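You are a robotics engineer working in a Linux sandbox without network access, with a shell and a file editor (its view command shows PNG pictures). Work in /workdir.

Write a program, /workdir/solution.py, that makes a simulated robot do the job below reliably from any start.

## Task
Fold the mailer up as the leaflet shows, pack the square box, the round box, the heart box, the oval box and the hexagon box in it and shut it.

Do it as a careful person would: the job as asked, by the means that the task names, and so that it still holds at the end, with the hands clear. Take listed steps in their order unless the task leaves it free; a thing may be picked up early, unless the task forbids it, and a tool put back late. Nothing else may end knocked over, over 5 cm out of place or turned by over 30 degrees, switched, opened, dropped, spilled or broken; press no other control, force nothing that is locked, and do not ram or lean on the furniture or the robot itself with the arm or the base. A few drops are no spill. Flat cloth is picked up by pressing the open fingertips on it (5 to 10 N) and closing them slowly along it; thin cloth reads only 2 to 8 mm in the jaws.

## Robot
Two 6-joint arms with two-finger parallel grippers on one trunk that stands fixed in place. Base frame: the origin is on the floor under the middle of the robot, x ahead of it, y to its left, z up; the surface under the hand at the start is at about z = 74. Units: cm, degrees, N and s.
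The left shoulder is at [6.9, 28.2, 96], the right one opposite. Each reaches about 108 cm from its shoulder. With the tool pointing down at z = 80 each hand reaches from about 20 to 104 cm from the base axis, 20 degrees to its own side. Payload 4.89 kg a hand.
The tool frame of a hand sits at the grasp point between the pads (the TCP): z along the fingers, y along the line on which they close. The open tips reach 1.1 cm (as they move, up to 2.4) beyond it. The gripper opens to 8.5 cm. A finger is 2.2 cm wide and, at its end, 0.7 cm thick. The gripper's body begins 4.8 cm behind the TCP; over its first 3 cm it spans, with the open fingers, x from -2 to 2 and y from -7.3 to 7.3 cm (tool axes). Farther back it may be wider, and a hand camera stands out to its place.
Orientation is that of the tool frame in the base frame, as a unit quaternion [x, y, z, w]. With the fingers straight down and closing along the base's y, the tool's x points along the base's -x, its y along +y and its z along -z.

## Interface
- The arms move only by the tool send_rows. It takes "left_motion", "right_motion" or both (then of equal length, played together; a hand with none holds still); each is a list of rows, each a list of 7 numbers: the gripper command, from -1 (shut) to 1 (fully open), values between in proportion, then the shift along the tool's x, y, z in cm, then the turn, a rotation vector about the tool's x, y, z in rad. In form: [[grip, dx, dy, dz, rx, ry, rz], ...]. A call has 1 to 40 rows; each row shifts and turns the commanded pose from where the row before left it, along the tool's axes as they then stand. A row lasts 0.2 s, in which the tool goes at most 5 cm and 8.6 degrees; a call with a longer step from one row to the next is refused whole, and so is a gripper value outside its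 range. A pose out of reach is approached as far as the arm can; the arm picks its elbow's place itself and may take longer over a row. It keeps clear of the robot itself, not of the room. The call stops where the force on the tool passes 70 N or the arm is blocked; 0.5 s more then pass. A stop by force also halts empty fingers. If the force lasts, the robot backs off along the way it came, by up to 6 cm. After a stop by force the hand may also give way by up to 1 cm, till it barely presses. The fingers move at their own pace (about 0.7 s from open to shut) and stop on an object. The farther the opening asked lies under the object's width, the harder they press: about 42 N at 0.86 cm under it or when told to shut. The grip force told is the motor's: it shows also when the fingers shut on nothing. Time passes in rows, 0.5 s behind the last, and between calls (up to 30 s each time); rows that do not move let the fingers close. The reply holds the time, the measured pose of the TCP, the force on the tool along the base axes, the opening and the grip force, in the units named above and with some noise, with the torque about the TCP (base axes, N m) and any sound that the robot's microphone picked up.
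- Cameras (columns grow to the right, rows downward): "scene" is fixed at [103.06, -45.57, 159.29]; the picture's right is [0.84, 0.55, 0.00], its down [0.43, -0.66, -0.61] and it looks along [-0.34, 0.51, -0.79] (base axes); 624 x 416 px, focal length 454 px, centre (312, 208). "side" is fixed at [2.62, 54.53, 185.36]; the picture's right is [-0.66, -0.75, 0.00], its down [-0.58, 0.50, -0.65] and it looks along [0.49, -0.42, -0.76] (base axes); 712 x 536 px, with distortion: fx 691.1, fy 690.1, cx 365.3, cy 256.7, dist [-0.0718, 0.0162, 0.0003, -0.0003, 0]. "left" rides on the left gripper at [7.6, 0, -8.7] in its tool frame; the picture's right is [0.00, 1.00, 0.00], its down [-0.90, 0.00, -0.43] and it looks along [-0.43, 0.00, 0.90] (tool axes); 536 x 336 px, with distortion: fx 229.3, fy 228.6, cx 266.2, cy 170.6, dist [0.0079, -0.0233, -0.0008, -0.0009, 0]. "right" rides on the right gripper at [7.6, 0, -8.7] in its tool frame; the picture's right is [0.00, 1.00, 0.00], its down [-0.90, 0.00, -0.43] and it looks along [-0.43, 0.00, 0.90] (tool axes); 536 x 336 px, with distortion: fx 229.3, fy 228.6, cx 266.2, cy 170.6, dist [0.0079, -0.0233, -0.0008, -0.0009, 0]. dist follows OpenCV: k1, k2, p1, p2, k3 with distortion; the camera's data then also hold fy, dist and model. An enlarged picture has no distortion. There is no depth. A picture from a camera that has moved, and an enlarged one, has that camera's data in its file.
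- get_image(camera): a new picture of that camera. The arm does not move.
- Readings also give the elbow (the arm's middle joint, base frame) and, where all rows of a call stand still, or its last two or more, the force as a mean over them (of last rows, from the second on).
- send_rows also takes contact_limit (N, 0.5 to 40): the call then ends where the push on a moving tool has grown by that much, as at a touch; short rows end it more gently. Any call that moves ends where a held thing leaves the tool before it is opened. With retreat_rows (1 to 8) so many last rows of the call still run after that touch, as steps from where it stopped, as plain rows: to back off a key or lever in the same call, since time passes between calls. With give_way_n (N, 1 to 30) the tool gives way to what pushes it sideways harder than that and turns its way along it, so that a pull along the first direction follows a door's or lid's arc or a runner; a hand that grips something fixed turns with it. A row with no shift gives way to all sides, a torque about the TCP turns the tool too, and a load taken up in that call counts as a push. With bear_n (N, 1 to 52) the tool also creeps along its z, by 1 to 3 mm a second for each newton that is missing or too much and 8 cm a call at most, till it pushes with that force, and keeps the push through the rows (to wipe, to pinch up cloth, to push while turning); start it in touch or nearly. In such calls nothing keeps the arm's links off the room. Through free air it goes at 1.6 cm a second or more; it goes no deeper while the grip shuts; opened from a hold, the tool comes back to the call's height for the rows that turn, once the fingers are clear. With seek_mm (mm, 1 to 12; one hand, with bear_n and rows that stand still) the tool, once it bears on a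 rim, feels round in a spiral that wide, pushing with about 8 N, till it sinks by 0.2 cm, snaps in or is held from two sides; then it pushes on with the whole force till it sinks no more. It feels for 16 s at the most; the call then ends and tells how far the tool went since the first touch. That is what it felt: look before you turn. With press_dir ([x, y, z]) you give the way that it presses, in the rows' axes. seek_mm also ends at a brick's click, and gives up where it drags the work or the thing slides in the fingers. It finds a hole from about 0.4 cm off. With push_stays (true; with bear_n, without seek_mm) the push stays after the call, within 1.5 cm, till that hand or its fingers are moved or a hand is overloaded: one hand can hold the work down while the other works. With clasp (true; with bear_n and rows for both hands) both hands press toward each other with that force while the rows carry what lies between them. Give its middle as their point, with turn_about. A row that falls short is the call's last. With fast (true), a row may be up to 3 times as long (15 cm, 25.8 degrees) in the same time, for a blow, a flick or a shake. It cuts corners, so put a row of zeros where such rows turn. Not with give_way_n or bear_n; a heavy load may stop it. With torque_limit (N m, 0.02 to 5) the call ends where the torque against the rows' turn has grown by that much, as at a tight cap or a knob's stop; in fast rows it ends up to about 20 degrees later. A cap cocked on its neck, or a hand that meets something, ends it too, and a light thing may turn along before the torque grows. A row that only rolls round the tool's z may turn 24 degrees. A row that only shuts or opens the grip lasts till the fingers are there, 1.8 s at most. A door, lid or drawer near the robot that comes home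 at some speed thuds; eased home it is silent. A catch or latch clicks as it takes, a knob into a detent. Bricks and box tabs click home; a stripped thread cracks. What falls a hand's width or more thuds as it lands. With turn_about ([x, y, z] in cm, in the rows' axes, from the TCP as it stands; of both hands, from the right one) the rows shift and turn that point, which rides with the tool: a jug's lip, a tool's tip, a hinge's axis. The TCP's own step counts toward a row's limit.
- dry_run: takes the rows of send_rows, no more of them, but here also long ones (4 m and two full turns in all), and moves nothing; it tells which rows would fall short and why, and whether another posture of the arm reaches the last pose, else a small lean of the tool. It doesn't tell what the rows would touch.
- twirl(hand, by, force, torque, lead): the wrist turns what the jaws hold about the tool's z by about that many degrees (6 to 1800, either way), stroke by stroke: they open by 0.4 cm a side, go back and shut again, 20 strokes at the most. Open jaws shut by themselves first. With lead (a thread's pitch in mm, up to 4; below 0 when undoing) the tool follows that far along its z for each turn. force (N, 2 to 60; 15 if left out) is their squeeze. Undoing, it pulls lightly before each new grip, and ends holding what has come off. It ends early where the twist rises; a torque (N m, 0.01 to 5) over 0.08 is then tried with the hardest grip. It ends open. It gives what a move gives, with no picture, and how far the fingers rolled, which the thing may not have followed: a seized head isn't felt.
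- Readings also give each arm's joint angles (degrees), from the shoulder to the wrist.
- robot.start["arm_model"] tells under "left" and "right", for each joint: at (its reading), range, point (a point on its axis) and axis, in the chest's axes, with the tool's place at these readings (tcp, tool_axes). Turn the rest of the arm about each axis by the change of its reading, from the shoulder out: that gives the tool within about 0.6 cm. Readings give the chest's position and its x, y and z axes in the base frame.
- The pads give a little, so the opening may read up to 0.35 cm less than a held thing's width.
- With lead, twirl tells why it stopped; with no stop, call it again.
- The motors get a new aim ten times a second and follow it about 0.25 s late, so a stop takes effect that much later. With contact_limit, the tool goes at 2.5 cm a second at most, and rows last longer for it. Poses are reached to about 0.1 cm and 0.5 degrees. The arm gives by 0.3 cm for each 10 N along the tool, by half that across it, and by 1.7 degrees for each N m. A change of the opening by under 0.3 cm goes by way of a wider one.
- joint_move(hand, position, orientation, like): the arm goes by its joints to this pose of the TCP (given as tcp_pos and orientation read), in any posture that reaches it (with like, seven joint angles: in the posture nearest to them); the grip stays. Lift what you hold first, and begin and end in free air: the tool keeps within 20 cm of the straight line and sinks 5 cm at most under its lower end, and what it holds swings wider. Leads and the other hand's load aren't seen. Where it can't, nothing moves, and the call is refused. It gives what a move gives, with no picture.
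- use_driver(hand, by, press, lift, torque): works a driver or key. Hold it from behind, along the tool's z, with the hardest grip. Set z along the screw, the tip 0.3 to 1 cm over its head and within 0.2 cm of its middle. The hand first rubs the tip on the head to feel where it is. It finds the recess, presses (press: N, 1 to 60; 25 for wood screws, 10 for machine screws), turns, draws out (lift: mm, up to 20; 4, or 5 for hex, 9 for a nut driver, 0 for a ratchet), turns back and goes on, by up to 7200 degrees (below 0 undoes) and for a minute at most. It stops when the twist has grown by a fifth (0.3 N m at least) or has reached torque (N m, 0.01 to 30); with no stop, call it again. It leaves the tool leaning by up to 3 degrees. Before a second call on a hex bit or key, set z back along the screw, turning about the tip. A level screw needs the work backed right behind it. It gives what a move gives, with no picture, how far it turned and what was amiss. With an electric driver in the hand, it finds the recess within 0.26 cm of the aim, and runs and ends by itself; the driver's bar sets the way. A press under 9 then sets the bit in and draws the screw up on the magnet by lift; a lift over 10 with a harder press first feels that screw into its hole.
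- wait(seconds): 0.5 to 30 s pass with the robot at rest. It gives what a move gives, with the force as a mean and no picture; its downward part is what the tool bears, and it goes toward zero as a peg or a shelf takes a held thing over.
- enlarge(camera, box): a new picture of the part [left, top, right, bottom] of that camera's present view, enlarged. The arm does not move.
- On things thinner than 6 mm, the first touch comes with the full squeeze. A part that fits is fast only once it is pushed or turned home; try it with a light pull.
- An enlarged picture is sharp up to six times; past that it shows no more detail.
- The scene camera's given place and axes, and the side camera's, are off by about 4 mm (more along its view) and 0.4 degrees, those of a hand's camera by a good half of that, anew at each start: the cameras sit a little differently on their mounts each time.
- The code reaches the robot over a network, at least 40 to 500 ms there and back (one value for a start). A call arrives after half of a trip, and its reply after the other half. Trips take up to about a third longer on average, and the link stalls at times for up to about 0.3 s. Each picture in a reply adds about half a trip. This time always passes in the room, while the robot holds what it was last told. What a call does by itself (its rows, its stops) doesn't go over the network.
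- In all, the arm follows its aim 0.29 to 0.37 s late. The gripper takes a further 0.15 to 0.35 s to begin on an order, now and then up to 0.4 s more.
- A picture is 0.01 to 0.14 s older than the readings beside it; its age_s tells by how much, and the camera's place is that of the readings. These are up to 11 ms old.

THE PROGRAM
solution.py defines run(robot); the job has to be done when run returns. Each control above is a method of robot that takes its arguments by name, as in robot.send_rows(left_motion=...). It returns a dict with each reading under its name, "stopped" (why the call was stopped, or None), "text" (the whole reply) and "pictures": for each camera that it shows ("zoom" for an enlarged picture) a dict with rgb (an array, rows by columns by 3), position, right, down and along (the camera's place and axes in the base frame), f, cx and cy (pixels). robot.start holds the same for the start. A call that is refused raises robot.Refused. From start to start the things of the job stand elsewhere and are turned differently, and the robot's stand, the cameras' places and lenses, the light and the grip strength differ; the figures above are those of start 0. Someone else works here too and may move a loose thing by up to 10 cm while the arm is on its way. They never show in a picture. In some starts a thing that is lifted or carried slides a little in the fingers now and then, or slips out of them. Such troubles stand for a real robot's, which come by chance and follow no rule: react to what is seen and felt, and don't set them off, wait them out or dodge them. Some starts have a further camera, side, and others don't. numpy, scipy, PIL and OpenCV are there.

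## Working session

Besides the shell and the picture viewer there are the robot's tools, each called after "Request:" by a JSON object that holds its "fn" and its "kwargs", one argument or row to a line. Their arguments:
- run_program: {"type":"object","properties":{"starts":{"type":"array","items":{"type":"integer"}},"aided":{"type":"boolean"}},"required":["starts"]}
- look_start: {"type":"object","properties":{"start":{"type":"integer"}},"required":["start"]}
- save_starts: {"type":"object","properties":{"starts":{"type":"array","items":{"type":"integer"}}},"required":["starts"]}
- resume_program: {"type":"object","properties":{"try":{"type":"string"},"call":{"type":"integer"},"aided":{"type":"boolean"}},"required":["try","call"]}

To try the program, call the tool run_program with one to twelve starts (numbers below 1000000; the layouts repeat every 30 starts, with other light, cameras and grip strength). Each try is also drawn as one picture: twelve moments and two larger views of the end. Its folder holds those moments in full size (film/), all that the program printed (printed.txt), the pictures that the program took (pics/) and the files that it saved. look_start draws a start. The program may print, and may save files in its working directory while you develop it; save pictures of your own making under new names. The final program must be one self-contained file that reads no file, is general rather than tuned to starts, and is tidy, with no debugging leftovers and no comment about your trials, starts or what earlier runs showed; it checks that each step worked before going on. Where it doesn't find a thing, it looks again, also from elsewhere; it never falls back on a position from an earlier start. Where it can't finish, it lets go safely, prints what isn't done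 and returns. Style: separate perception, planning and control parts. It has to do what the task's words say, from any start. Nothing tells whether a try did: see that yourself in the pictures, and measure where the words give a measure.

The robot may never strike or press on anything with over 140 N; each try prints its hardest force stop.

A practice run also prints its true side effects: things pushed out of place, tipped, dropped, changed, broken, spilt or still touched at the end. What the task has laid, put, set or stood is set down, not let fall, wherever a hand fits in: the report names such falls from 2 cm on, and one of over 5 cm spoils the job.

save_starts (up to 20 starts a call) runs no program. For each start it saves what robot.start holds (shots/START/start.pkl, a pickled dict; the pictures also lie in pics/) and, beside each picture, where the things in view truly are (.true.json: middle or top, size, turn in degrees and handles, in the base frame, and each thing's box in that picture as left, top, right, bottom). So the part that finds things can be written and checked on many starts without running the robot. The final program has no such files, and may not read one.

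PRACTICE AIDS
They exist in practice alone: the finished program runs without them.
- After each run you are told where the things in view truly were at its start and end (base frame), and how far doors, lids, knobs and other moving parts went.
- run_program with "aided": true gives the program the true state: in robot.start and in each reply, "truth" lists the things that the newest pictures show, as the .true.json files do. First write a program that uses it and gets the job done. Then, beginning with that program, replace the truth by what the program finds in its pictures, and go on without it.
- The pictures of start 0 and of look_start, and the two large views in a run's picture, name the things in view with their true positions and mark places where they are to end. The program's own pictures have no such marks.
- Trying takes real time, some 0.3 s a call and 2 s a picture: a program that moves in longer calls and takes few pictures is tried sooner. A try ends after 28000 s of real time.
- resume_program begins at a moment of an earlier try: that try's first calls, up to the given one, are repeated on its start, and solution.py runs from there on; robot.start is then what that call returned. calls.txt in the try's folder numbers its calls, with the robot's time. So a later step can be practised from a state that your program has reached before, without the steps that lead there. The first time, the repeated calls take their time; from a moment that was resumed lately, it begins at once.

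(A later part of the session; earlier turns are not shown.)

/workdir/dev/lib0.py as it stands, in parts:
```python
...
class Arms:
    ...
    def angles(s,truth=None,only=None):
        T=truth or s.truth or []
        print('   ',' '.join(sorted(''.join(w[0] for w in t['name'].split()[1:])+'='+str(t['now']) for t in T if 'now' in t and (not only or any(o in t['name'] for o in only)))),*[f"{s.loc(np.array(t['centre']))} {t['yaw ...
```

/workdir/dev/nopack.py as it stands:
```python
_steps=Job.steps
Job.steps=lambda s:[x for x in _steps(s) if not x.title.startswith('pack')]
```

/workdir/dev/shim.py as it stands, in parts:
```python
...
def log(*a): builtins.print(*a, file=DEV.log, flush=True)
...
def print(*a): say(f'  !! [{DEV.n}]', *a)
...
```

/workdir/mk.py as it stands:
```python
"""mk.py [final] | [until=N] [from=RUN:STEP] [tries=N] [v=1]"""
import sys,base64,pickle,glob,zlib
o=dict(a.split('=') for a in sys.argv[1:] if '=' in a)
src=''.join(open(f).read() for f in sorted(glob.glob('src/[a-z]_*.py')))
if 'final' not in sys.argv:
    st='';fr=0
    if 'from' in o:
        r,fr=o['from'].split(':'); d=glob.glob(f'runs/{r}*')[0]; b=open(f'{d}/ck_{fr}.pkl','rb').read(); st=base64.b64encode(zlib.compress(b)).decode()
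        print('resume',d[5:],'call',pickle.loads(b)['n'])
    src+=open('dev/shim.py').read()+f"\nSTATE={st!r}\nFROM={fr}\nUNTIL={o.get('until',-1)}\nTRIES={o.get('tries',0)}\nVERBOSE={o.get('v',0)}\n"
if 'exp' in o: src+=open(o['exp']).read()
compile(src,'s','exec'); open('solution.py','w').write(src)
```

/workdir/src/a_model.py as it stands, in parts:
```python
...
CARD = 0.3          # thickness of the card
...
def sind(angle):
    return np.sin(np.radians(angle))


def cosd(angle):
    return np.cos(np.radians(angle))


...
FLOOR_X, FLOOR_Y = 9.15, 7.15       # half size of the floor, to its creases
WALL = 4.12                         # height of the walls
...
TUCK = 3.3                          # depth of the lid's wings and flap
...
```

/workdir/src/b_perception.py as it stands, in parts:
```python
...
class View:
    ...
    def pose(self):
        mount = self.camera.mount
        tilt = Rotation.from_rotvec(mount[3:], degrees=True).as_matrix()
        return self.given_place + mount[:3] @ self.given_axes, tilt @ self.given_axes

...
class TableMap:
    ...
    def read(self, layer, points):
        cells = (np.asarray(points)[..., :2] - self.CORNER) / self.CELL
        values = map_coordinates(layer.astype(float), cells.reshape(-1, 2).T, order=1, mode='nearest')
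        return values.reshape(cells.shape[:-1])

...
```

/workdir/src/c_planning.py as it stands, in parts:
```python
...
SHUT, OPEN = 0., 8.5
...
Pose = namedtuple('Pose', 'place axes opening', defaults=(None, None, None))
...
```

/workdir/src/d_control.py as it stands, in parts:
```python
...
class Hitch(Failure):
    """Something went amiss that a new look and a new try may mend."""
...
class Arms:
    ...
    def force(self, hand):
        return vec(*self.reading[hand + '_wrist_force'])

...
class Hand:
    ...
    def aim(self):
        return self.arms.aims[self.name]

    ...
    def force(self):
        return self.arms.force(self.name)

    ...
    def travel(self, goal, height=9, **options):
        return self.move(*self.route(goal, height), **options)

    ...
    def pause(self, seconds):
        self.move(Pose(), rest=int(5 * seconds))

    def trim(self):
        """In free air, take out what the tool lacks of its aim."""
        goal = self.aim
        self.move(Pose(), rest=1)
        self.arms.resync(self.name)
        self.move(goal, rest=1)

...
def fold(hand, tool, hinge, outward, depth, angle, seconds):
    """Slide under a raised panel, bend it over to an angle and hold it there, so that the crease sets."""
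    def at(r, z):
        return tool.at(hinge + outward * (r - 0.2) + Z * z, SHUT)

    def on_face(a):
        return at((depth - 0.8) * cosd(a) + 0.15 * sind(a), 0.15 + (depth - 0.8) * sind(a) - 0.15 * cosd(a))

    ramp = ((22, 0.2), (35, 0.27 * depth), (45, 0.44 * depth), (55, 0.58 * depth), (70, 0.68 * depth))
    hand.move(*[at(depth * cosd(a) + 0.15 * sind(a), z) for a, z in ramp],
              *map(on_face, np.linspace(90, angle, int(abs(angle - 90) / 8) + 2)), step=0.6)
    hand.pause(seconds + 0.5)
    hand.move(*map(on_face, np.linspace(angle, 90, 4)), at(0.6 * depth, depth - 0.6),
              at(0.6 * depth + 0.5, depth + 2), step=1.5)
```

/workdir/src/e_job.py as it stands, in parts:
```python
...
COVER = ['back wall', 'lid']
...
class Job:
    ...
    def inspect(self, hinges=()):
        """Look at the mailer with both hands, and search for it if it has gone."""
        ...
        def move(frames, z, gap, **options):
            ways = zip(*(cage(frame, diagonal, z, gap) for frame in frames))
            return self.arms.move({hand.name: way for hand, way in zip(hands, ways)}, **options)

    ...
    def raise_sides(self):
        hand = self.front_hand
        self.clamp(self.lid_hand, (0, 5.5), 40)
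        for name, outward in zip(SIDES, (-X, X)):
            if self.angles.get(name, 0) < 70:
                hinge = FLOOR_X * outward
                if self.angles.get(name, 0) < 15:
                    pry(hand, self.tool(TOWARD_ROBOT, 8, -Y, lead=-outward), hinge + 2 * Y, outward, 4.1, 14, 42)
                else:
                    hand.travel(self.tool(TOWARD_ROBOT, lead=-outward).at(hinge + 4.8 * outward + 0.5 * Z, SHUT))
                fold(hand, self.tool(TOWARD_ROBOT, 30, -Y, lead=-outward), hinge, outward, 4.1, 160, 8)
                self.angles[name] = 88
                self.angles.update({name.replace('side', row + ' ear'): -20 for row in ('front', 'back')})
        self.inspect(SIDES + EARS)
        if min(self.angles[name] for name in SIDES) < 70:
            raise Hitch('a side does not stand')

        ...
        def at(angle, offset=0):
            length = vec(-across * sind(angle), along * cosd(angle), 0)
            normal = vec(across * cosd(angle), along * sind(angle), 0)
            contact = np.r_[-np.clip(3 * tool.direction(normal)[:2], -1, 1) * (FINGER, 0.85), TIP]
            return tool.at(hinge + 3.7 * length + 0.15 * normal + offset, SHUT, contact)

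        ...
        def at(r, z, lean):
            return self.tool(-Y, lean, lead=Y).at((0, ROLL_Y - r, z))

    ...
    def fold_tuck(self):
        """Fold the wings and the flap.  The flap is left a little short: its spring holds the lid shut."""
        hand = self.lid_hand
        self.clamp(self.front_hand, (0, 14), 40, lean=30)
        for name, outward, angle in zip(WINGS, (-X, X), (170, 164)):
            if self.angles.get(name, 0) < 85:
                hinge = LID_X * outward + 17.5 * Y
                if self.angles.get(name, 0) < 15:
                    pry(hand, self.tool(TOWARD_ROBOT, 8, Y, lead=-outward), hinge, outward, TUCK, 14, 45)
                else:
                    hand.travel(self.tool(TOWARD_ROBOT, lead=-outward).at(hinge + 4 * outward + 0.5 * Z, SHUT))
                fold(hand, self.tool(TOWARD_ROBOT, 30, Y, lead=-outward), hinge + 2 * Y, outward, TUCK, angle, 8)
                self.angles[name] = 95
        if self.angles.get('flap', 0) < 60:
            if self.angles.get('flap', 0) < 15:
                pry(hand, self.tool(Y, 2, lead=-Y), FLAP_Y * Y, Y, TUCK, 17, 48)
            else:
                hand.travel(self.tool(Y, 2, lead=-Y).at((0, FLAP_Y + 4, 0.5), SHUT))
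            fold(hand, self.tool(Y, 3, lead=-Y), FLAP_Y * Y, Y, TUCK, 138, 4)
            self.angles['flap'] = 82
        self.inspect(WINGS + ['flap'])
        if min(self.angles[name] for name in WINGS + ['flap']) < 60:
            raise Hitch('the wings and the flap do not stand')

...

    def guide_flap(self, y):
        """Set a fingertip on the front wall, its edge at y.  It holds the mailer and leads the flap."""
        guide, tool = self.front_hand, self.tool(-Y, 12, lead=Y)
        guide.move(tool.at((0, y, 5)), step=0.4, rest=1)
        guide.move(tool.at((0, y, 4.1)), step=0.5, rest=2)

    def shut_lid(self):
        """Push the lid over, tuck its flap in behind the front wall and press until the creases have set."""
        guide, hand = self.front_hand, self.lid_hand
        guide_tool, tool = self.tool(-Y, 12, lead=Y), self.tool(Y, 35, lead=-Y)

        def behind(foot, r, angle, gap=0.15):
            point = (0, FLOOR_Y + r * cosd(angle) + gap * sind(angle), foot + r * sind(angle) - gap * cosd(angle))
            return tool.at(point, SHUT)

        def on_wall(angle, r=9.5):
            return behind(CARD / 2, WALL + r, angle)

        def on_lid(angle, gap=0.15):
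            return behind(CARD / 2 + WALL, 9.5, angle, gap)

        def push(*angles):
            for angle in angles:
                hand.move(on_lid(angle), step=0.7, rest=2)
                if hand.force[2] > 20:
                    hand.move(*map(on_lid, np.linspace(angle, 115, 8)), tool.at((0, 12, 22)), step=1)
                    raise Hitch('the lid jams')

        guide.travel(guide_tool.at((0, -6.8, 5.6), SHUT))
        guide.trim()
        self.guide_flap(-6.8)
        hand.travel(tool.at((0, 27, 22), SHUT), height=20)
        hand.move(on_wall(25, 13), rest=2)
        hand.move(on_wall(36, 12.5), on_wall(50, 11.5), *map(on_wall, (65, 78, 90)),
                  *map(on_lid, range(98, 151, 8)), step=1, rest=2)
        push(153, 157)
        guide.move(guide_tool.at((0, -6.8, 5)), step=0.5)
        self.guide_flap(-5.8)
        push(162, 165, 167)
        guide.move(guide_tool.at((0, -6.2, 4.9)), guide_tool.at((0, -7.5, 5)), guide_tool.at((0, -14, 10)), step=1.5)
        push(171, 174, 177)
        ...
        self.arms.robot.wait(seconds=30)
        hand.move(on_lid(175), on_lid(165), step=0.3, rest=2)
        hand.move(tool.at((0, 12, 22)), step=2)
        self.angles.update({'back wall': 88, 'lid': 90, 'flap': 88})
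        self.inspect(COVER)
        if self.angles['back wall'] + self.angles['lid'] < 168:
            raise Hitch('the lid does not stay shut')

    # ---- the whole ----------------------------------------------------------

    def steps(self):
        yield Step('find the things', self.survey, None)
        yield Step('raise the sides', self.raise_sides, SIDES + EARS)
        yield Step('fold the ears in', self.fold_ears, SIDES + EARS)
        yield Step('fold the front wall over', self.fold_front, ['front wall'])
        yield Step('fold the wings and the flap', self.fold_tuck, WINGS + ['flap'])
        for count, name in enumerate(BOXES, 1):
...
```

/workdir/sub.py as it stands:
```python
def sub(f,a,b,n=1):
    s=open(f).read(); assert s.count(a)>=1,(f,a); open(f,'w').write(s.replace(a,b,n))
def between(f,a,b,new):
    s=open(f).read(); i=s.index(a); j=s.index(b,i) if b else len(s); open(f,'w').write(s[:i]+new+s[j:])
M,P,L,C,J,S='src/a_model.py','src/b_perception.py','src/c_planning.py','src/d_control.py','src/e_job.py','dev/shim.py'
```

Request:
{"fn": "run_program", "kwargs": {
  "starts": [27,28,24,20],
  "aided": true
}}

```text
start 27: the program ran to its end; ended at 1069 s after 304 calls; force stops 0; side effects: none; picture: runs/074_start27/film.png
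truly, at the start (base frame, cm): mailer middle [81.1, -6.4, 74.1], turned 0.0 degrees; square box middle [73.6, -33.3, 75.5], turned 23.0 degrees; mailer inside top [81.1, -6.2, 74.3], turned 0.0 degrees; round box middle [92.9, 29.2, 75.5], turned -178.0 degrees; heart box middle [85.3, -40.7, 75.3], turned 73.0 degrees; oval box middle [67.3, 27.4, 75.4], turned -159.0 degrees; hexagon box middle [91.7, -29.5, 75.5], turned -127.0 degrees; mailer left front ear middle [70.0, -15.8, 74.1], turned to -0.0 degrees (shut 90.0, open 0.0); mailer left side middle [69.9, -6.4, 74.1], turned to 0.0 degrees (shut 90.0, open 0.0); mailer left lid wing middle [70.8, 11.8, 74.1], turned to 0.0 degrees (shut 90.0, open 0.0); mailer inner wall middle [81.2, -20.3, 74.1], turned to 0.0 degrees (shut 90.0, open 0.0); mailer wall top middle [81.2, -18.0, 74.1], turned to -0.0 degrees (shut 90.0, open 0.0); mailer front wall middle [81.2, -15.6, 74.1], turned to -0.0 degrees (shut 90.0, open 0.0); mailer left back ear middle [69.9, 2.7, 74.1], turned to 0.0 degrees (shut 90.0, open 0.0); mailer lid flap middle [81.0, 19.8, 74.1], turned to 0.0 degrees (shut 90.0, open 0.0); mailer lid middle [81.1, 11.5, 74.1], turned to 0.0 degrees (shut 90.0, open 0.0)
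truly, at the end (base frame, cm): mailer middle [68.8, -8.7, 74.1], turned -2.0 degrees; square box middle [73.6, -33.3, 75.5], turned 23.0 degrees; round box middle [92.9, 29.2, 75.5], turned -178.0 degrees; heart box middle [85.3, -40.7, 75.3], turned 73.0 degrees; oval box middle [67.3, 27.4, 75.4], turned -159.0 degrees; hexagon box middle [91.7, -29.5, 75.5], turned -127.0 degrees; mailer wall top middle [68.5, -15.6, 78.2], turned to 93.3 degrees (shut 90.0, open 0.0); mailer front wall middle [68.5, -15.9, 76.2], turned to 89.3 degrees (shut 90.0, open 0.0); mailer lid flap middle [68.6, -14.7, 77.2], turned to 88.0 degrees (shut 90.0, open 0.0); mailer lid middle [68.8, -8.0, 78.6], turned to 90.7 degrees (shut 90.0, open 0.0); mailer left lid wing middle [60.2, -8.0, 77.0], turned to 93.7 degrees (shut 90.0, open 0.0); mailer left side middle [59.6, -8.3, 76.2], turned to 89.7 degrees (shut 90.0, open 0.0); mailer right side middle [78.0, -9.1, 76.2], turned to 89.7 degrees (shut 90.0, open 0.0)
truly, parts that move: mailer left front ear turns from 90 (shut) to 0 (open) degrees: -0 at the start, -57.3 to 141.9 on the way, 89.5 at the end; mailer left side turns from 90 (shut) to 0 (open) degrees: 0 at the start, -1.3 to 153.9 on the way, 89.7 at the end; mailer left lid wing turns from 90 (shut) to 0 (open) degrees: 0 at the start, -0.1 to 166.9 on the way, 93.7 at the end; mailer inner wall turns from 90 (shut) to 0 (open) degrees: 0 at the start, -0.2 to 110.2 on the way, 85.7 at the end; mailer wall top turns from 90 (shut) to 0 (open) degrees: -0 at the start, -0 to 95.6 on the way, 93.3 at the end; mailer front wall turns from 90 (shut) to 0 (open) degrees: -0 at the start, -0 to 90.7 on the way, 89.3 at the end; mailer left back ear turns from 90 (shut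) to 0 (open) degrees: 0 at the start, -57.3 to 143 on the way, 85.3 at the end; mailer lid flap turns from 90 (shut) to 0 (open) degrees: 0 at the start, 0 to 144.7 on the way, 88 at the end
flap to 147
fw=89 iw=85 l=86 lf=90 lfe=90 llw=94 rfe=90 rlw=94 wt=94 dM=[0.03 0.08] 0.5 170.75744107310217
bw=87 fw=89 iw=86 l=91 lf=88 llw=94 ls=90 rs=90 wt=94 dM=[-0.04  0.05] -0.3 175.64216158673952
bw=87 fw=89 iw=86 l=91 lf=88 llw=94 ls=90 rs=90 wt=93 dM=[-0.05  0.05] 0.2 175.6286600336793
bw=87 fw=89 iw=86 l=91 lf=88 llw=94 ls=90 rs=90 wt=93 dM=[0.03 0.04] 0.7 174.93989926168888
6 shut the lid: call 303 t=1064 bw=87 fw=89 iw=86 l=91 lf=88 llw=94 ls=90 rs=90 wt=93 dM=[0.03 0.04] 0.7
cpu 43 t 1069.0

start 28: the program ran to its end; ended at 1090 s after 317 calls; force stops 0; side effects: none; picture: runs/074_start28/film.png
truly, at the start (base frame, cm): mailer middle [76.3, -9.1, 74.1], turned -3.0 degrees; square box middle [94.3, -28.0, 75.5], turned 176.0 degrees; mailer inside top [76.3, -9.0, 74.3], turned -3.0 degrees; round box middle [74.5, 26.4, 75.5], turned -62.0 degrees; heart box middle [66.6, -35.6, 75.3], turned -25.0 degrees; oval box middle [85.4, 27.7, 75.4], turned -170.0 degrees; hexagon box middle [75.6, -40.0, 75.5], turned -43.0 degrees; mailer left lid wing middle [67.0, 9.6, 74.1], turned to 0.0 degrees (shut 90.0, open 0.0); mailer inner wall middle [75.5, -23.1, 74.1], turned to 0.0 degrees (shut 90.0, open 0.0); mailer wall top middle [75.6, -20.7, 74.1], turned to -0.0 degrees (shut 90.0, open 0.0); mailer front wall middle [75.8, -18.3, 74.1], turned to -0.0 degrees (shut 90.0, open 0.0); mailer left back ear middle [65.6, 0.6, 74.1], turned to 0.0 degrees (shut 90.0, open 0.0); mailer left front ear middle [64.6, -17.9, 74.1],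 turned to -0.0 degrees (shut 90.0, open 0.0); mailer lid flap middle [77.7, 17.0, 74.1], turned to 0.0 degrees (shut 90.0, open 0.0); mailer lid middle [77.2, 8.8, 74.1], turned to 0.0 degrees (shut 90.0, open 0.0); mailer right front ear middle [86.9, -19.1, 74.1], turned to -0.0 degrees (shut 90.0, open 0.0)
truly, at the end (base frame, cm): mailer middle [67.0, -21.8, 74.1], turned -4.0 degrees; square box middle [94.3, -28.0, 75.5], turned 176.0 degrees; mailer inside top [67.0, -21.6, 74.3], turned -4.0 degrees; round box middle [74.5, 26.4, 75.5], turned -62.0 degrees; heart box middle [66.6, -35.6, 75.3], turned -25.0 degrees; oval box middle [85.4, 27.7, 75.4], turned -170.0 degrees; hexagon box middle [75.6, -40.0, 75.5], turned -43.0 degrees; mailer wall top middle [66.4, -28.6, 78.3], turned to 89.1 degrees (shut 90.0, open 0.0); mailer lid flap middle [67.3, -18.0, 89.5], turned to 88.5 degrees (shut 90.0, open 0.0); mailer front wall middle [66.4, -28.9, 76.2], turned to 89.3 degrees (shut 90.0, open 0.0); mailer inner wall middle [66.5, -28.2, 76.2], turned to 89.9 degrees (shut 90.0, open 0.0); mailer left lid wing middle [58.9, -15.2, 83.5], turned to 94.2 degrees (shut 90.0, open 0.0); mailer left side middle [57.8, -21.0, 76.2], turned to 89.2 degrees (shut 90.0, open 0.0); mailer lid middle [67.5, -14.3, 83.7], turned to 56.1 degrees (shut 90.0, open 0.0); mailer right lid wing middle [75.9, -16.5, 83.5], turned to 99.1 degrees (shut 90.0, open 0.0); mailer right side middle [76.1, -22.5, 76.2], turned to 89.2 degrees (shut 90.0, open 0.0)
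truly, parts that move: mailer left lid wing turns from 90 (shut) to 0 (open) degrees: 0 at the start, 0 to 170.4 on the way, 94.2 at the end; mailer inner wall turns from 90 (shut) to 0 (open) degrees: 0 at the start, -0.3 to 122.1 on the way, 89.9 at the end; mailer wall top turns from 90 (shut) to 0 (open) degrees: -0 at the start, -0 to 95.6 on the way, 89.1 at the end; mailer front wall turns from 90 (shut) to 0 (open) degrees: -0 at the start, -0.1 to 90.7 on the way, 89.3 at the end; mailer left back ear turns from 90 (shut) to 0 (open) degrees: 0 at the start, -41.4 to 140.9 on the way, 86.2 at the end; mailer left front ear turns from 90 (shut) to 0 (open) degrees: -0 at the start, -41.5 to 139.6 on the way, 89.5 at the end; mailer lid flap turns from 90 (shut) to 0 (open) degrees: 0 at the start, 0 to 151.2 on the way, 88.5 at the end; mailer lid turns from 90 (shut) to 0 (open) degrees: 0 at the start, -29.1 to 92.3 on the way, 56.1 at the end
flap to 147
hitch the lid does not stay shut
fw=89 iw=90 l=56 lf=89 lfe=90 llw=94 rfe=90 rlw=99 wt=90 dM=[0.04 0.04] 0.3 104.52960684312679
bw=53 l=56 lbe=86 lf=89 llw=94 rbe=86 rlw=99 rs=89 wt=89 dM=[ 0.03 -0.22] 0.4 111.19629577576043
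fw=89 iw=90 l=56 lf=89 llw=94 ls=89 rlw=99 rs=89 wt=89 dM=[0.07 0.02] 0.2 109.10099545504946
fw=89 iw=90 l=56 lf=88 llw=94 ls=89 rlw=99 rs=89 wt=89 dM=[ 0.06 -0.  ] 0.3 108.87983690566566
6 shut the lid: call 316 t=1083 fw=89 iw=90 l=56 lf=88 llw=94 ls=89 rlw=99 rs=89 wt=89 dM=[ 0.06 -0.  ] 0.3
cpu 49 t 1089.4

start 24: the program ran to its end; ended at 987 s after 303 calls; force stops 0; side effects: none; picture: runs/074_start24/film.png
truly, at the start (base frame, cm): mailer middle [80.0, 9.6, 74.1], turned 157.0 degrees; square box middle [97.1, -14.5, 75.5], turned 110.0 degrees; mailer inside top [79.9, 9.4, 74.3], turned 157.0 degrees; round box middle [79.1, 32.6, 75.5], turned 23.0 degrees; heart box middle [77.0, -26.5, 75.3], turned -147.0 degrees; oval box middle [104.9, 28.9, 75.4], turned 7.0 degrees; hexagon box middle [99.3, -31.4, 75.5], turned 15.0 degrees; mailer lid flap middle [69.6, -14.4, 74.1], turned to 0.0 degrees (shut 90.0, open 0.0); mailer right lid wing middle [63.4, -3.0, 74.1], turned to 0.0 degrees (shut 90.0, open 0.0); mailer lid middle [72.9, -6.8, 74.1], turned to -0.0 degrees (shut 90.0, open 0.0); mailer left lid wing middle [82.2, -11.2, 74.1], turned to 0.0 degrees (shut 90.0, open 0.0); mailer right back ear middle [66.1, 5.6, 74.1], turned to 0.0 degrees (shut 90.0, open 0.0); mailer back wall middle [76.3, 1.1, 74.1], turned to -0.0 degrees (shut 90.0, open 0.0); mailer left back ear middle [86.6, -3.2, 74.1], turned to 0.0 degrees (shut 90.0, open 0.0); mailer right side middle [69.7, 14.1, 74.1], turned to 0.0 degrees (shut 90.0, open 0.0); mailer right front ear middle [73.5, 22.7, 74.1], turned to -0.0 degrees (shut 90.0, open 0.0)
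truly, at the end (base frame, cm): square box middle [97.1, -14.5, 75.5], turned 110.0 degrees; mailer inside top [74.5, 8.9, 74.3], turned -180.0 degrees; round box middle [79.1, 32.6, 75.5], turned 23.0 degrees; heart box middle [77.0, -26.5, 75.3], turned -147.0 degrees; oval box middle [104.9, 28.9, 75.4], turned 7.0 degrees; hexagon box middle [99.3, -31.4, 75.5], turned 15.0 degrees; mailer wall top middle [74.5, 15.9, 78.2], turned to 92.6 degrees (shut 90.0, open 0.0); mailer front wall middle [74.5, 16.3, 76.2], turned to 89.3 degrees (shut 90.0, open 0.0); mailer inner wall middle [74.5, 15.5, 76.2], turned to 86.4 degrees (shut 90.0, open 0.0); mailer lid flap middle [74.5, 15.1, 76.0], turned to 83.9 degrees (shut 90.0, open 0.0); mailer right side middle [65.3, 9.0, 76.2], turned to 89.7 degrees (shut 90.0, open 0.0); mailer right lid wing middle [65.9, 8.5, 76.4], turned to 95.3 degrees (shut 90.0, open 0.0); mailer lid middle [74.5, 8.4, 77.9], turned to 95.6 degrees (shut 90.0, open 0.0)
truly, parts that move: mailer lid flap turns from 90 (shut) to 0 (open) degrees: 0 at the start, 0 to 125.2 on the way, 83.9 at the end; mailer right lid wing turns from 90 (shut) to 0 (open) degrees: 0 at the start, 0 to 165.3 on the way, 95.3 at the end; mailer lid turns from 90 (shut) to 0 (open) degrees: -0 at the start, -23.1 to 95.7 on the way, 95.6 at the end; mailer left lid wing turns from 90 (shut) to 0 (open) degrees: 0 at the start, 0 to 160.5 on the way, 95.7 at the end; mailer right back ear turns from 90 (shut) to 0 (open) degrees: 0 at the start, -67.2 to 137.9 on the way, 84.6 at the end; mailer back wall turns from 90 (shut) to 0 (open) degrees: -0 at the start, -0.2 to 90.6 on the way, 87.2 at the end; mailer left back ear turns from 90 (shut) to 0 (open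) degrees: 0 at the start, -58 to 142 on the way, 85.1 at the end; mailer right side turns from 90 (shut) to 0 (open) degrees: 0 at the start, -0.1 to 157 on the way, 89.7 at the end
flap to 128
fw=89 iw=86 l=94 lf=85 lfe=90 llw=96 rfe=90 rlw=95 wt=93 dM=[-0.11  0.06] -0.1 178.7523310848784
bw=87 fw=89 iw=86 l=96 lf=84 ls=90 rlw=95 rs=90 wt=93 178.48580836683158
bw=87 fw=89 iw=86 l=96 lf=84 ls=90 rlw=95 rs=90 wt=93 178.2362652368854
bw=87 fw=89 iw=86 l=96 lf=84 ls=90 rlw=95 rs=90 wt=93 178.54787135556603
6 shut the lid: call 302 t=983 bw=87 fw=89 iw=86 l=96 lf=84 ls=90 rlw=95 rs=90 wt=93
cpu 41 t 986.8

start 20: the program ran to its end; ended at 1053 s after 328 calls; force stops 0; side effects: none; picture: runs/074_start20/film.png
truly, at the start (base frame, cm): mailer middle [75.3, 3.0, 74.1], turned -6.0 degrees; square box middle [65.0, -21.1, 75.5], turned 81.0 degrees; mailer inside top [75.3, 3.2, 74.3], turned -6.0 degrees; round box middle [84.0, 39.8, 75.5], turned -138.0 degrees; heart box middle [75.1, -23.9, 75.3], turned 112.0 degrees; oval box middle [67.6, 47.6, 75.4], turned 99.0 degrees; hexagon box middle [84.8, -29.1, 75.5], turned 17.0 degrees; mailer left front ear middle [63.1, -5.1, 74.1], turned to -0.0 degrees (shut 90.0, open 0.0); mailer left lid wing middle [67.1, 22.2, 74.1], turned to 0.0 degrees (shut 90.0, open 0.0); mailer inner wall middle [73.7, -10.9, 74.1], turned to 0.0 degrees (shut 90.0, open 0.0); mailer lid middle [77.3, 20.8, 74.1], turned to 0.0 degrees (shut 90.0, open 0.0); mailer lid flap middle [78.2, 29.0, 74.1], turned to 0.0 degrees (shut 90.0, open 0.0); mailer wall top middle [74.0, -8.5, 74.1], turned to -0.0 degrees (shut 90.0, open 0.0); mailer left back ear middle [65.2, 13.4, 74.1], turned to 0.0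 degrees (shut 90.0, open 0.0); mailer front wall middle [74.3, -6.2, 74.1], turned to -0.0 degrees (shut 90.0, open 0.0); mailer back wall middle [76.3, 12.2, 74.1], turned to -0.0 degrees (shut 90.0, open 0.0)
truly, at the end (base frame, cm): square box middle [64.0, -33.5, 75.5], turned 70.0 degrees; mailer inside top [68.9, -9.1, 74.3], turned -1.0 degrees; round box middle [84.0, 39.8, 75.5], turned -138.0 degrees; heart box middle [75.3, -33.3, 75.3], turned 104.0 degrees; oval box middle [67.6, 47.6, 75.4], turned 99.0 degrees; hexagon box middle [84.8, -29.1, 75.5], turned 17.0 degrees; mailer wall top middle [68.8, -16.1, 78.3], turned to 90.5 degrees (shut 90.0, open 0.0); mailer front wall middle [68.8, -16.4, 76.2], turned to 89.3 degrees (shut 90.0, open 0.0); mailer inner wall middle [68.8, -15.7, 76.2], turned to 88.5 degrees (shut 90.0, open 0.0); mailer left side middle [59.7, -9.2, 76.2], turned to 89.7 degrees (shut 90.0, open 0.0); mailer lid middle [68.9, -8.6, 78.0], turned to 95.4 degrees (shut 90.0, open 0.0); mailer left lid wing middle [60.2, -8.7, 76.4], turned to 93.0 degrees (shut 90.0, open 0.0); mailer right side middle [78.0, -9.3, 76.2], turned to 89.7 degrees (shut 90.0, open 0.0); mailer right lid wing middle [77.4, -8.8, 76.4], turned to 94.9 degrees (shut 90.0, open 0.0)
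truly, parts that move: mailer left front ear turns from 90 (shut) to 0 (open) degrees: -0 at the start, -56.4 to 140.9 on the way, 89.5 at the end; mailer left lid wing turns from 90 (shut) to 0 (open) degrees: 0 at the start, -0.6 to 162.2 on the way, 93 at the end; mailer inner wall turns from 90 (shut) to 0 (open) degrees: 0 at the start, -0.2 to 108.1 on the way, 88.5 at the end; mailer lid turns from 90 (shut) to 0 (open) degrees: 0 at the start, -21.5 to 95.7 on the way, 95.4 at the end; mailer lid flap turns from 90 (shut) to 0 (open) degrees: 0 at the start, -0.1 to 139.6 on the way, 84.1 at the end; mailer wall top turns from 90 (shut) to 0 (open) degrees: -0 at the start, -0 to 97.6 on the way, 90.5 at the end; mailer left back ear turns from 90 (shut) to 0 (open) degrees: 0 at the start, -56.3 to 139.5 on the way, 84.3 at the end; mailer front wall turns from 90 (shut) to 0 (open) degrees: -0 at the start, -0.1 to 90 on the way, 89.3 at the end
flap to 147
fw=89 iw=88 l=93 lf=86 lfe=90 llw=93 rfe=90 rlw=95 wt=91 dM=[-0.01 -0.09] 0.4 178.74956255937957
bw=87 fw=89 iw=88 l=96 lf=84 llw=93 ls=90 rlw=95 rs=90 wt=91 175.41622294029207
bw=87 fw=89 iw=88 l=95 lf=84 llw=93 ls=90 rlw=95 rs=90 wt=91 176.97688127581267
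bw=87 fw=89 iw=88 l=95 lf=84 llw=93 ls=90 rlw=95 rs=90 wt=90 175.9152827190319
6 shut the lid: call 327 t=1048 bw=87 fw=89 iw=88 l=95 lf=84 llw=93 ls=90 rlw=95 rs=90 wt=90
cpu 45 t 1052.6
```

```bash
cd /workdir && cat > tmp1.py <<'E'
import re,glob,numpy as np
R=[]
for f in sorted(glob.glob('runs/0[5-7][0-9]_*/log.txt')):
    L=open(f).read().split('\n')
    idx=[i for i,l in enumerate(L) if "'flap'" in l and 'FIT' in l and 'lf=' in l]
    if not idx: continue
    i=idx[0]; lf=float(re.search(r'lf=(\d+)',L[i])[1]); est=float(re.search(r"'flap': (\d+)",L[i])[1])
    h=[l for l in L[i-9:i] if re.match(r'\[\d+\] \d+ [lr]23 ',l)]
    if not h: continue
    g=lambda k,l:np.array(re.search(k+r'=\[([^\]]*)\]',l)[1].split(),float)
    d=g(' d',L[i-1]); dM=g('dM',L[i-1]) if 'dM' in L[i-1] else np.zeros(2)
    mir=' r23' in h[-1]
    sy=(d[1]+dM[1])*(-1 if mir else 1)
    R.append((lf,est,*g(' p',h[-1])[1:],*g(' e',h[-1])[1:],sy,*g('F',h[-1])[1:]))
    if f[5:8]>='064': print(f[5:17],np.round(R[-1],2))
R=np.array(R); print(len(R),R.mean(0).round(2),R.std(0).round(2))
A=np.c_[R[:,2]-24,R[:,3]-4.2,R[:,6],np.ones(len(R))]
for cols in ([0,1,3],[0,1,2,3]):
    c=np.linalg.lstsq(A[:,cols],R[:,0],rcond=None)[0]; print(c.round(2),(A[:,cols]@c-R[:,0]).std())
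E
python3 tmp1.py
```

```text
Traceback (most recent call last):
  File "/workdir/tmp1.py", line 11, in <module>
    d=g(' d',L[i-1]); dM=g('dM',L[i-1]) if 'dM' in L[i-1] else np.zeros(2)
  File "/workdir/tmp1.py", line 10, in <lambda>
    g=lambda k,l:np.array(re.search(k+r'=\[([^\]]*)\]',l)[1].split(),float)
                          ~~~~~~~~~~~~~~~~~~~~~~~~~~~~~~~^^^
TypeError: 'NoneType' object is not subscriptable
```

```bash
cd /workdir && sed -i "s/    d=g(' d',L\[i-1\]);/    if ' d=' not in L[i-1]: continue\n    d=g(' d',L[i-1]);/" tmp1.py && python3 tmp1.py
```

```text
064_start43/ [ 7.700e+01  7.600e+01  2.401e+01  4.270e+00  1.600e-01  1.000e-02
 -3.200e-01  5.800e-01  3.900e+00]
064_start48/ [77.   77.   24.15  4.17  0.3  -0.09 -0.38  1.51  3.8 ]
066_start48/ [ 7.900e+01  7.200e+01  2.389e+01  4.210e+00  4.000e-02 -5.000e-02
 -3.100e-01  2.650e+00  2.300e+00]
071_start21/ [ 7.90e+01  7.80e+01  2.40e+01  4.22e+00  1.60e-01 -4.00e-02 -2.20e-01
  2.53e+00  3.70e+00]
071_start27/ [81.   73.   23.96  3.99  0.12 -0.27 -0.31  2.52  2.6 ]
071_start28/ [80.   75.   24.05  4.12  0.21 -0.14 -0.13  3.5   1.4 ]
073_start21/ [ 7.900e+01  7.800e+01  2.405e+01  4.280e+00  2.000e-01  2.000e-02
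 -1.500e-01  3.590e+00  1.400e+00]
073_start27/ [82.   75.   24.07  3.85  0.22 -0.41 -0.26  2.12  3.5 ]
074_start20/ [ 8.100e+01  8.100e+01  2.386e+01  4.020e+00  2.700e-01  5.000e-02
 -2.500e-01  2.000e+00  4.000e+00]
074_start24/ [ 7.200e+01  6.500e+01  2.431e+01  4.470e+00  1.200e-01 -7.000e-02
 -2.400e-01  2.400e+00  2.800e+00]
074_start27/ [ 8.500e+01  7.800e+01  2.377e+01  3.920e+00  1.800e-01 -5.000e-02
 -2.000e-01  1.170e+00  3.500e+00]
074_start28/ [88.   85.   23.83  3.59  0.25 -0.38 -0.2   3.95  2.5 ]
52 [ 7.838e+01  7.471e+01  2.401e+01  4.220e+00  1.800e-01 -3.000e-02
 -2.400e-01  2.360e+00  2.820e+00] [2.55 3.54 0.1  0.16 0.08 0.13 0.07 0.95 1.  ]
[ -9.95 -11.2   78.71] 0.8145757187569778
[ -9.95 -11.5    9.15  80.94] 0.5135035301769308
```

```bash
cd /workdir && cat > tmp2.py <<'E'
import re,glob,numpy as np
np.set_printoptions(precision=2,suppress=True)
g=lambda k,l:np.array(re.search(k+r'=\[([^\]]*)\]',l)[1].split(),float)
D={k:[] for k in range(5)}
for f in sorted(glob.glob('runs/06[0-9]_*/log.txt')+glob.glob('runs/07[13]_*/log.txt')):
    T=open(f).read()
    try:
        a=T[T.index('==== 1'):T.index('==== 2')].split('\n'); b=T[T.index('==== 4'):T.index('==== 5')].split('\n')
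    except ValueError: continue
    def holds(L): return [L[i+1] for i in range(len(L)-1) if re.match(r'\[\d+\] \d+ [lr]40 ',L[i]) and re.match(r'\[\d+\] \d+ [lr]3 ',L[i+1]) and np.abs(g(' p',L[i])-g(' p',L[i+1])).max()<.1]
    H=holds(a)+holds(b)+[l for l in b if re.match(r'\[\d+\] \d+ [lr]23 ',l)][-1:]
    if len(H)!=5: continue
    for k,(l,out,ang,r) in enumerate(zip(H,[(-1,0,0),(1,0,0),(-1,0,0),(1,0,0),(0,1,0)],[160,160,170,164,138],[3.3,3.3,2.5,2.5,2.5])):
        e=g(' e',l); t=-np.sin(np.radians(ang))*np.array(out)+np.cos(np.radians(ang))*np.array([0,0,1])
        D[k].append([np.degrees(e@t/r),e@out,e[2],g('F',l)[2]])
for k,v in D.items(): v=np.array(v); print(k,len(v),v.mean(0),v.std(0),v[:,0].min().round(1),v[:,0].max().round(1))
E
python3 tmp2.py
```

```text
0 49 [-4.09  0.09  0.22  6.85] [2.83 0.06 0.17 1.07] -9.9 2.1
1 49 [-6.87  0.19  0.35  7.85] [3.19 0.08 0.19 1.53] -11.2 0.5
2 49 [ 0.89  0.02 -0.04  3.03] [2.04 0.07 0.09 0.64] -3.5 7.5
3 49 [ 1.    0.11 -0.08  2.7 ] [2.71 0.06 0.12 0.55] -4.8 7.6
4 49 [-1.41  0.17 -0.07  2.82] [1.8  0.08 0.09 1.04] -4.2 3.6
```

```bash
cd /workdir && python3 - <<'E'
from sub import *
sub(C,"""              *map(on_face, np.linspace(90, angle, int(abs(angle - 90) / 8) + 2)), step=0.6)
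    hand.pause(seconds + 0.5)
""","""              *map(on_face, np.linspace(90, angle - 12, int((angle - 90) / 8))), step=0.6, rest=1)
    lack = hand.aim.place - hand.pose.place     # a millimetre here is two degrees at the crease
    hand.move(Pose(on_face(angle).place + lack), step=0.3, rest=int(5 * seconds))
""")
sub(J,"hinge, outward, 4.1, 160, 8)","hinge, outward, 4.1, 155, 8)")
sub(J,"FLAP_Y * Y, Y, TUCK, 138, 4)\n            self.angles['flap'] = 82","FLAP_Y * Y, Y, TUCK, 131, 4)\n            self.angles['flap'] = 76")
between(J,"    def guide_flap(self, y):","    # ---- the whole",'''    def guide_flap(self, y):
        """Set a fingertip on the front wall, its edge at y.  It holds the mailer and leads the flap."""
        guide, tool = self.front_hand, self.tool(-Y, 12, lead=Y)
        guide.move(tool.at((0, y, 5)), step=0.4, rest=1)
        guide.move(tool.at((0, y, 4.1)), step=0.5, rest=2)

    def behind_lid(self, angle, r=9.5, foot=WALL, gap=0.15):
        """The pose that pushes the lid to an angle with the table, about a crease `foot` above the floor."""
        point = (0, FLOOR_Y + r * cosd(angle) + gap * sind(angle),
                 CARD / 2 + foot + r * sind(angle) - gap * cosd(angle))
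        return self.tool(Y, 35, lead=-Y).at(point, SHUT)

    def push_lid(self, *angles):
        hand = self.lid_hand
        for angle in angles:
            hand.move(self.behind_lid(angle), step=0.7, rest=2)
            if hand.force[2] > 20:
                hand.move(*map(self.behind_lid, np.linspace(angle, 115, 8)), self.behind_lid(75, 18), step=1)
                raise Hitch('the lid jams')

    def tuck_flap(self):
        """Push the lid over and lead its flap in behind the front wall."""
        guide, hand = self.front_hand, self.lid_hand
        guide_tool = self.tool(-Y, 12, lead=Y)
        guide.travel(guide_tool.at((0, -6.8, 5.6), SHUT))
        guide.trim()
        self.guide_flap(-6.8)
        hand.travel(self.behind_lid(48, 29.5, 0), height=20)
        hand.move(self.behind_lid(25, 17, 0), rest=2)
        hand.move(*[self.behind_lid(angle, r, 0)
                    for angle, r in ((36, 16.6), (50, 15.6), (65, 13.6), (78, 13.6), (90, 13.6))],
                  *map(self.behind_lid, range(98, 151, 8)), step=1, rest=2)
        self.push_lid(153, 157)
        guide.move(guide_tool.at((0, -6.8, 5)), step=0.5)
        self.guide_flap(-5.8)
        self.push_lid(162, 165, 167)
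        guide.move(guide_tool.at((0, -6.2, 4.9)), guide_tool.at((0, -7.5, 5)), guide_tool.at((0, -14, 10)), step=1.5)

    def shut_lid(self):
        """Tuck the flap in, unless it is in, and press on the lid until the creases have set."""
        hand = self.lid_hand
        if sum(self.angles[name] for name in COVER) < 164:
            self.tuck_flap()
        else:
            hand.travel(self.behind_lid(158))
        self.push_lid(171, 174, 177)
        hand.move(self.behind_lid(180, gap=-0.2), step=0.4, rest=2)
        for _ in range(2):
            self.arms.robot.wait(seconds=30)
        hand.move(self.behind_lid(175), self.behind_lid(165), step=0.3, rest=2)
        hand.move(self.behind_lid(75, 18), step=2)
        self.angles.update({'back wall': 88, 'lid': 90, 'flap': 88})
        self.inspect(COVER)
        if sum(self.angles[name] for name in COVER) < 173:
            raise Hitch('the lid does not stay shut')

''')
E
python3 mk.py v=1 exp=dev/nopack.py
```

```text
(no output)
```

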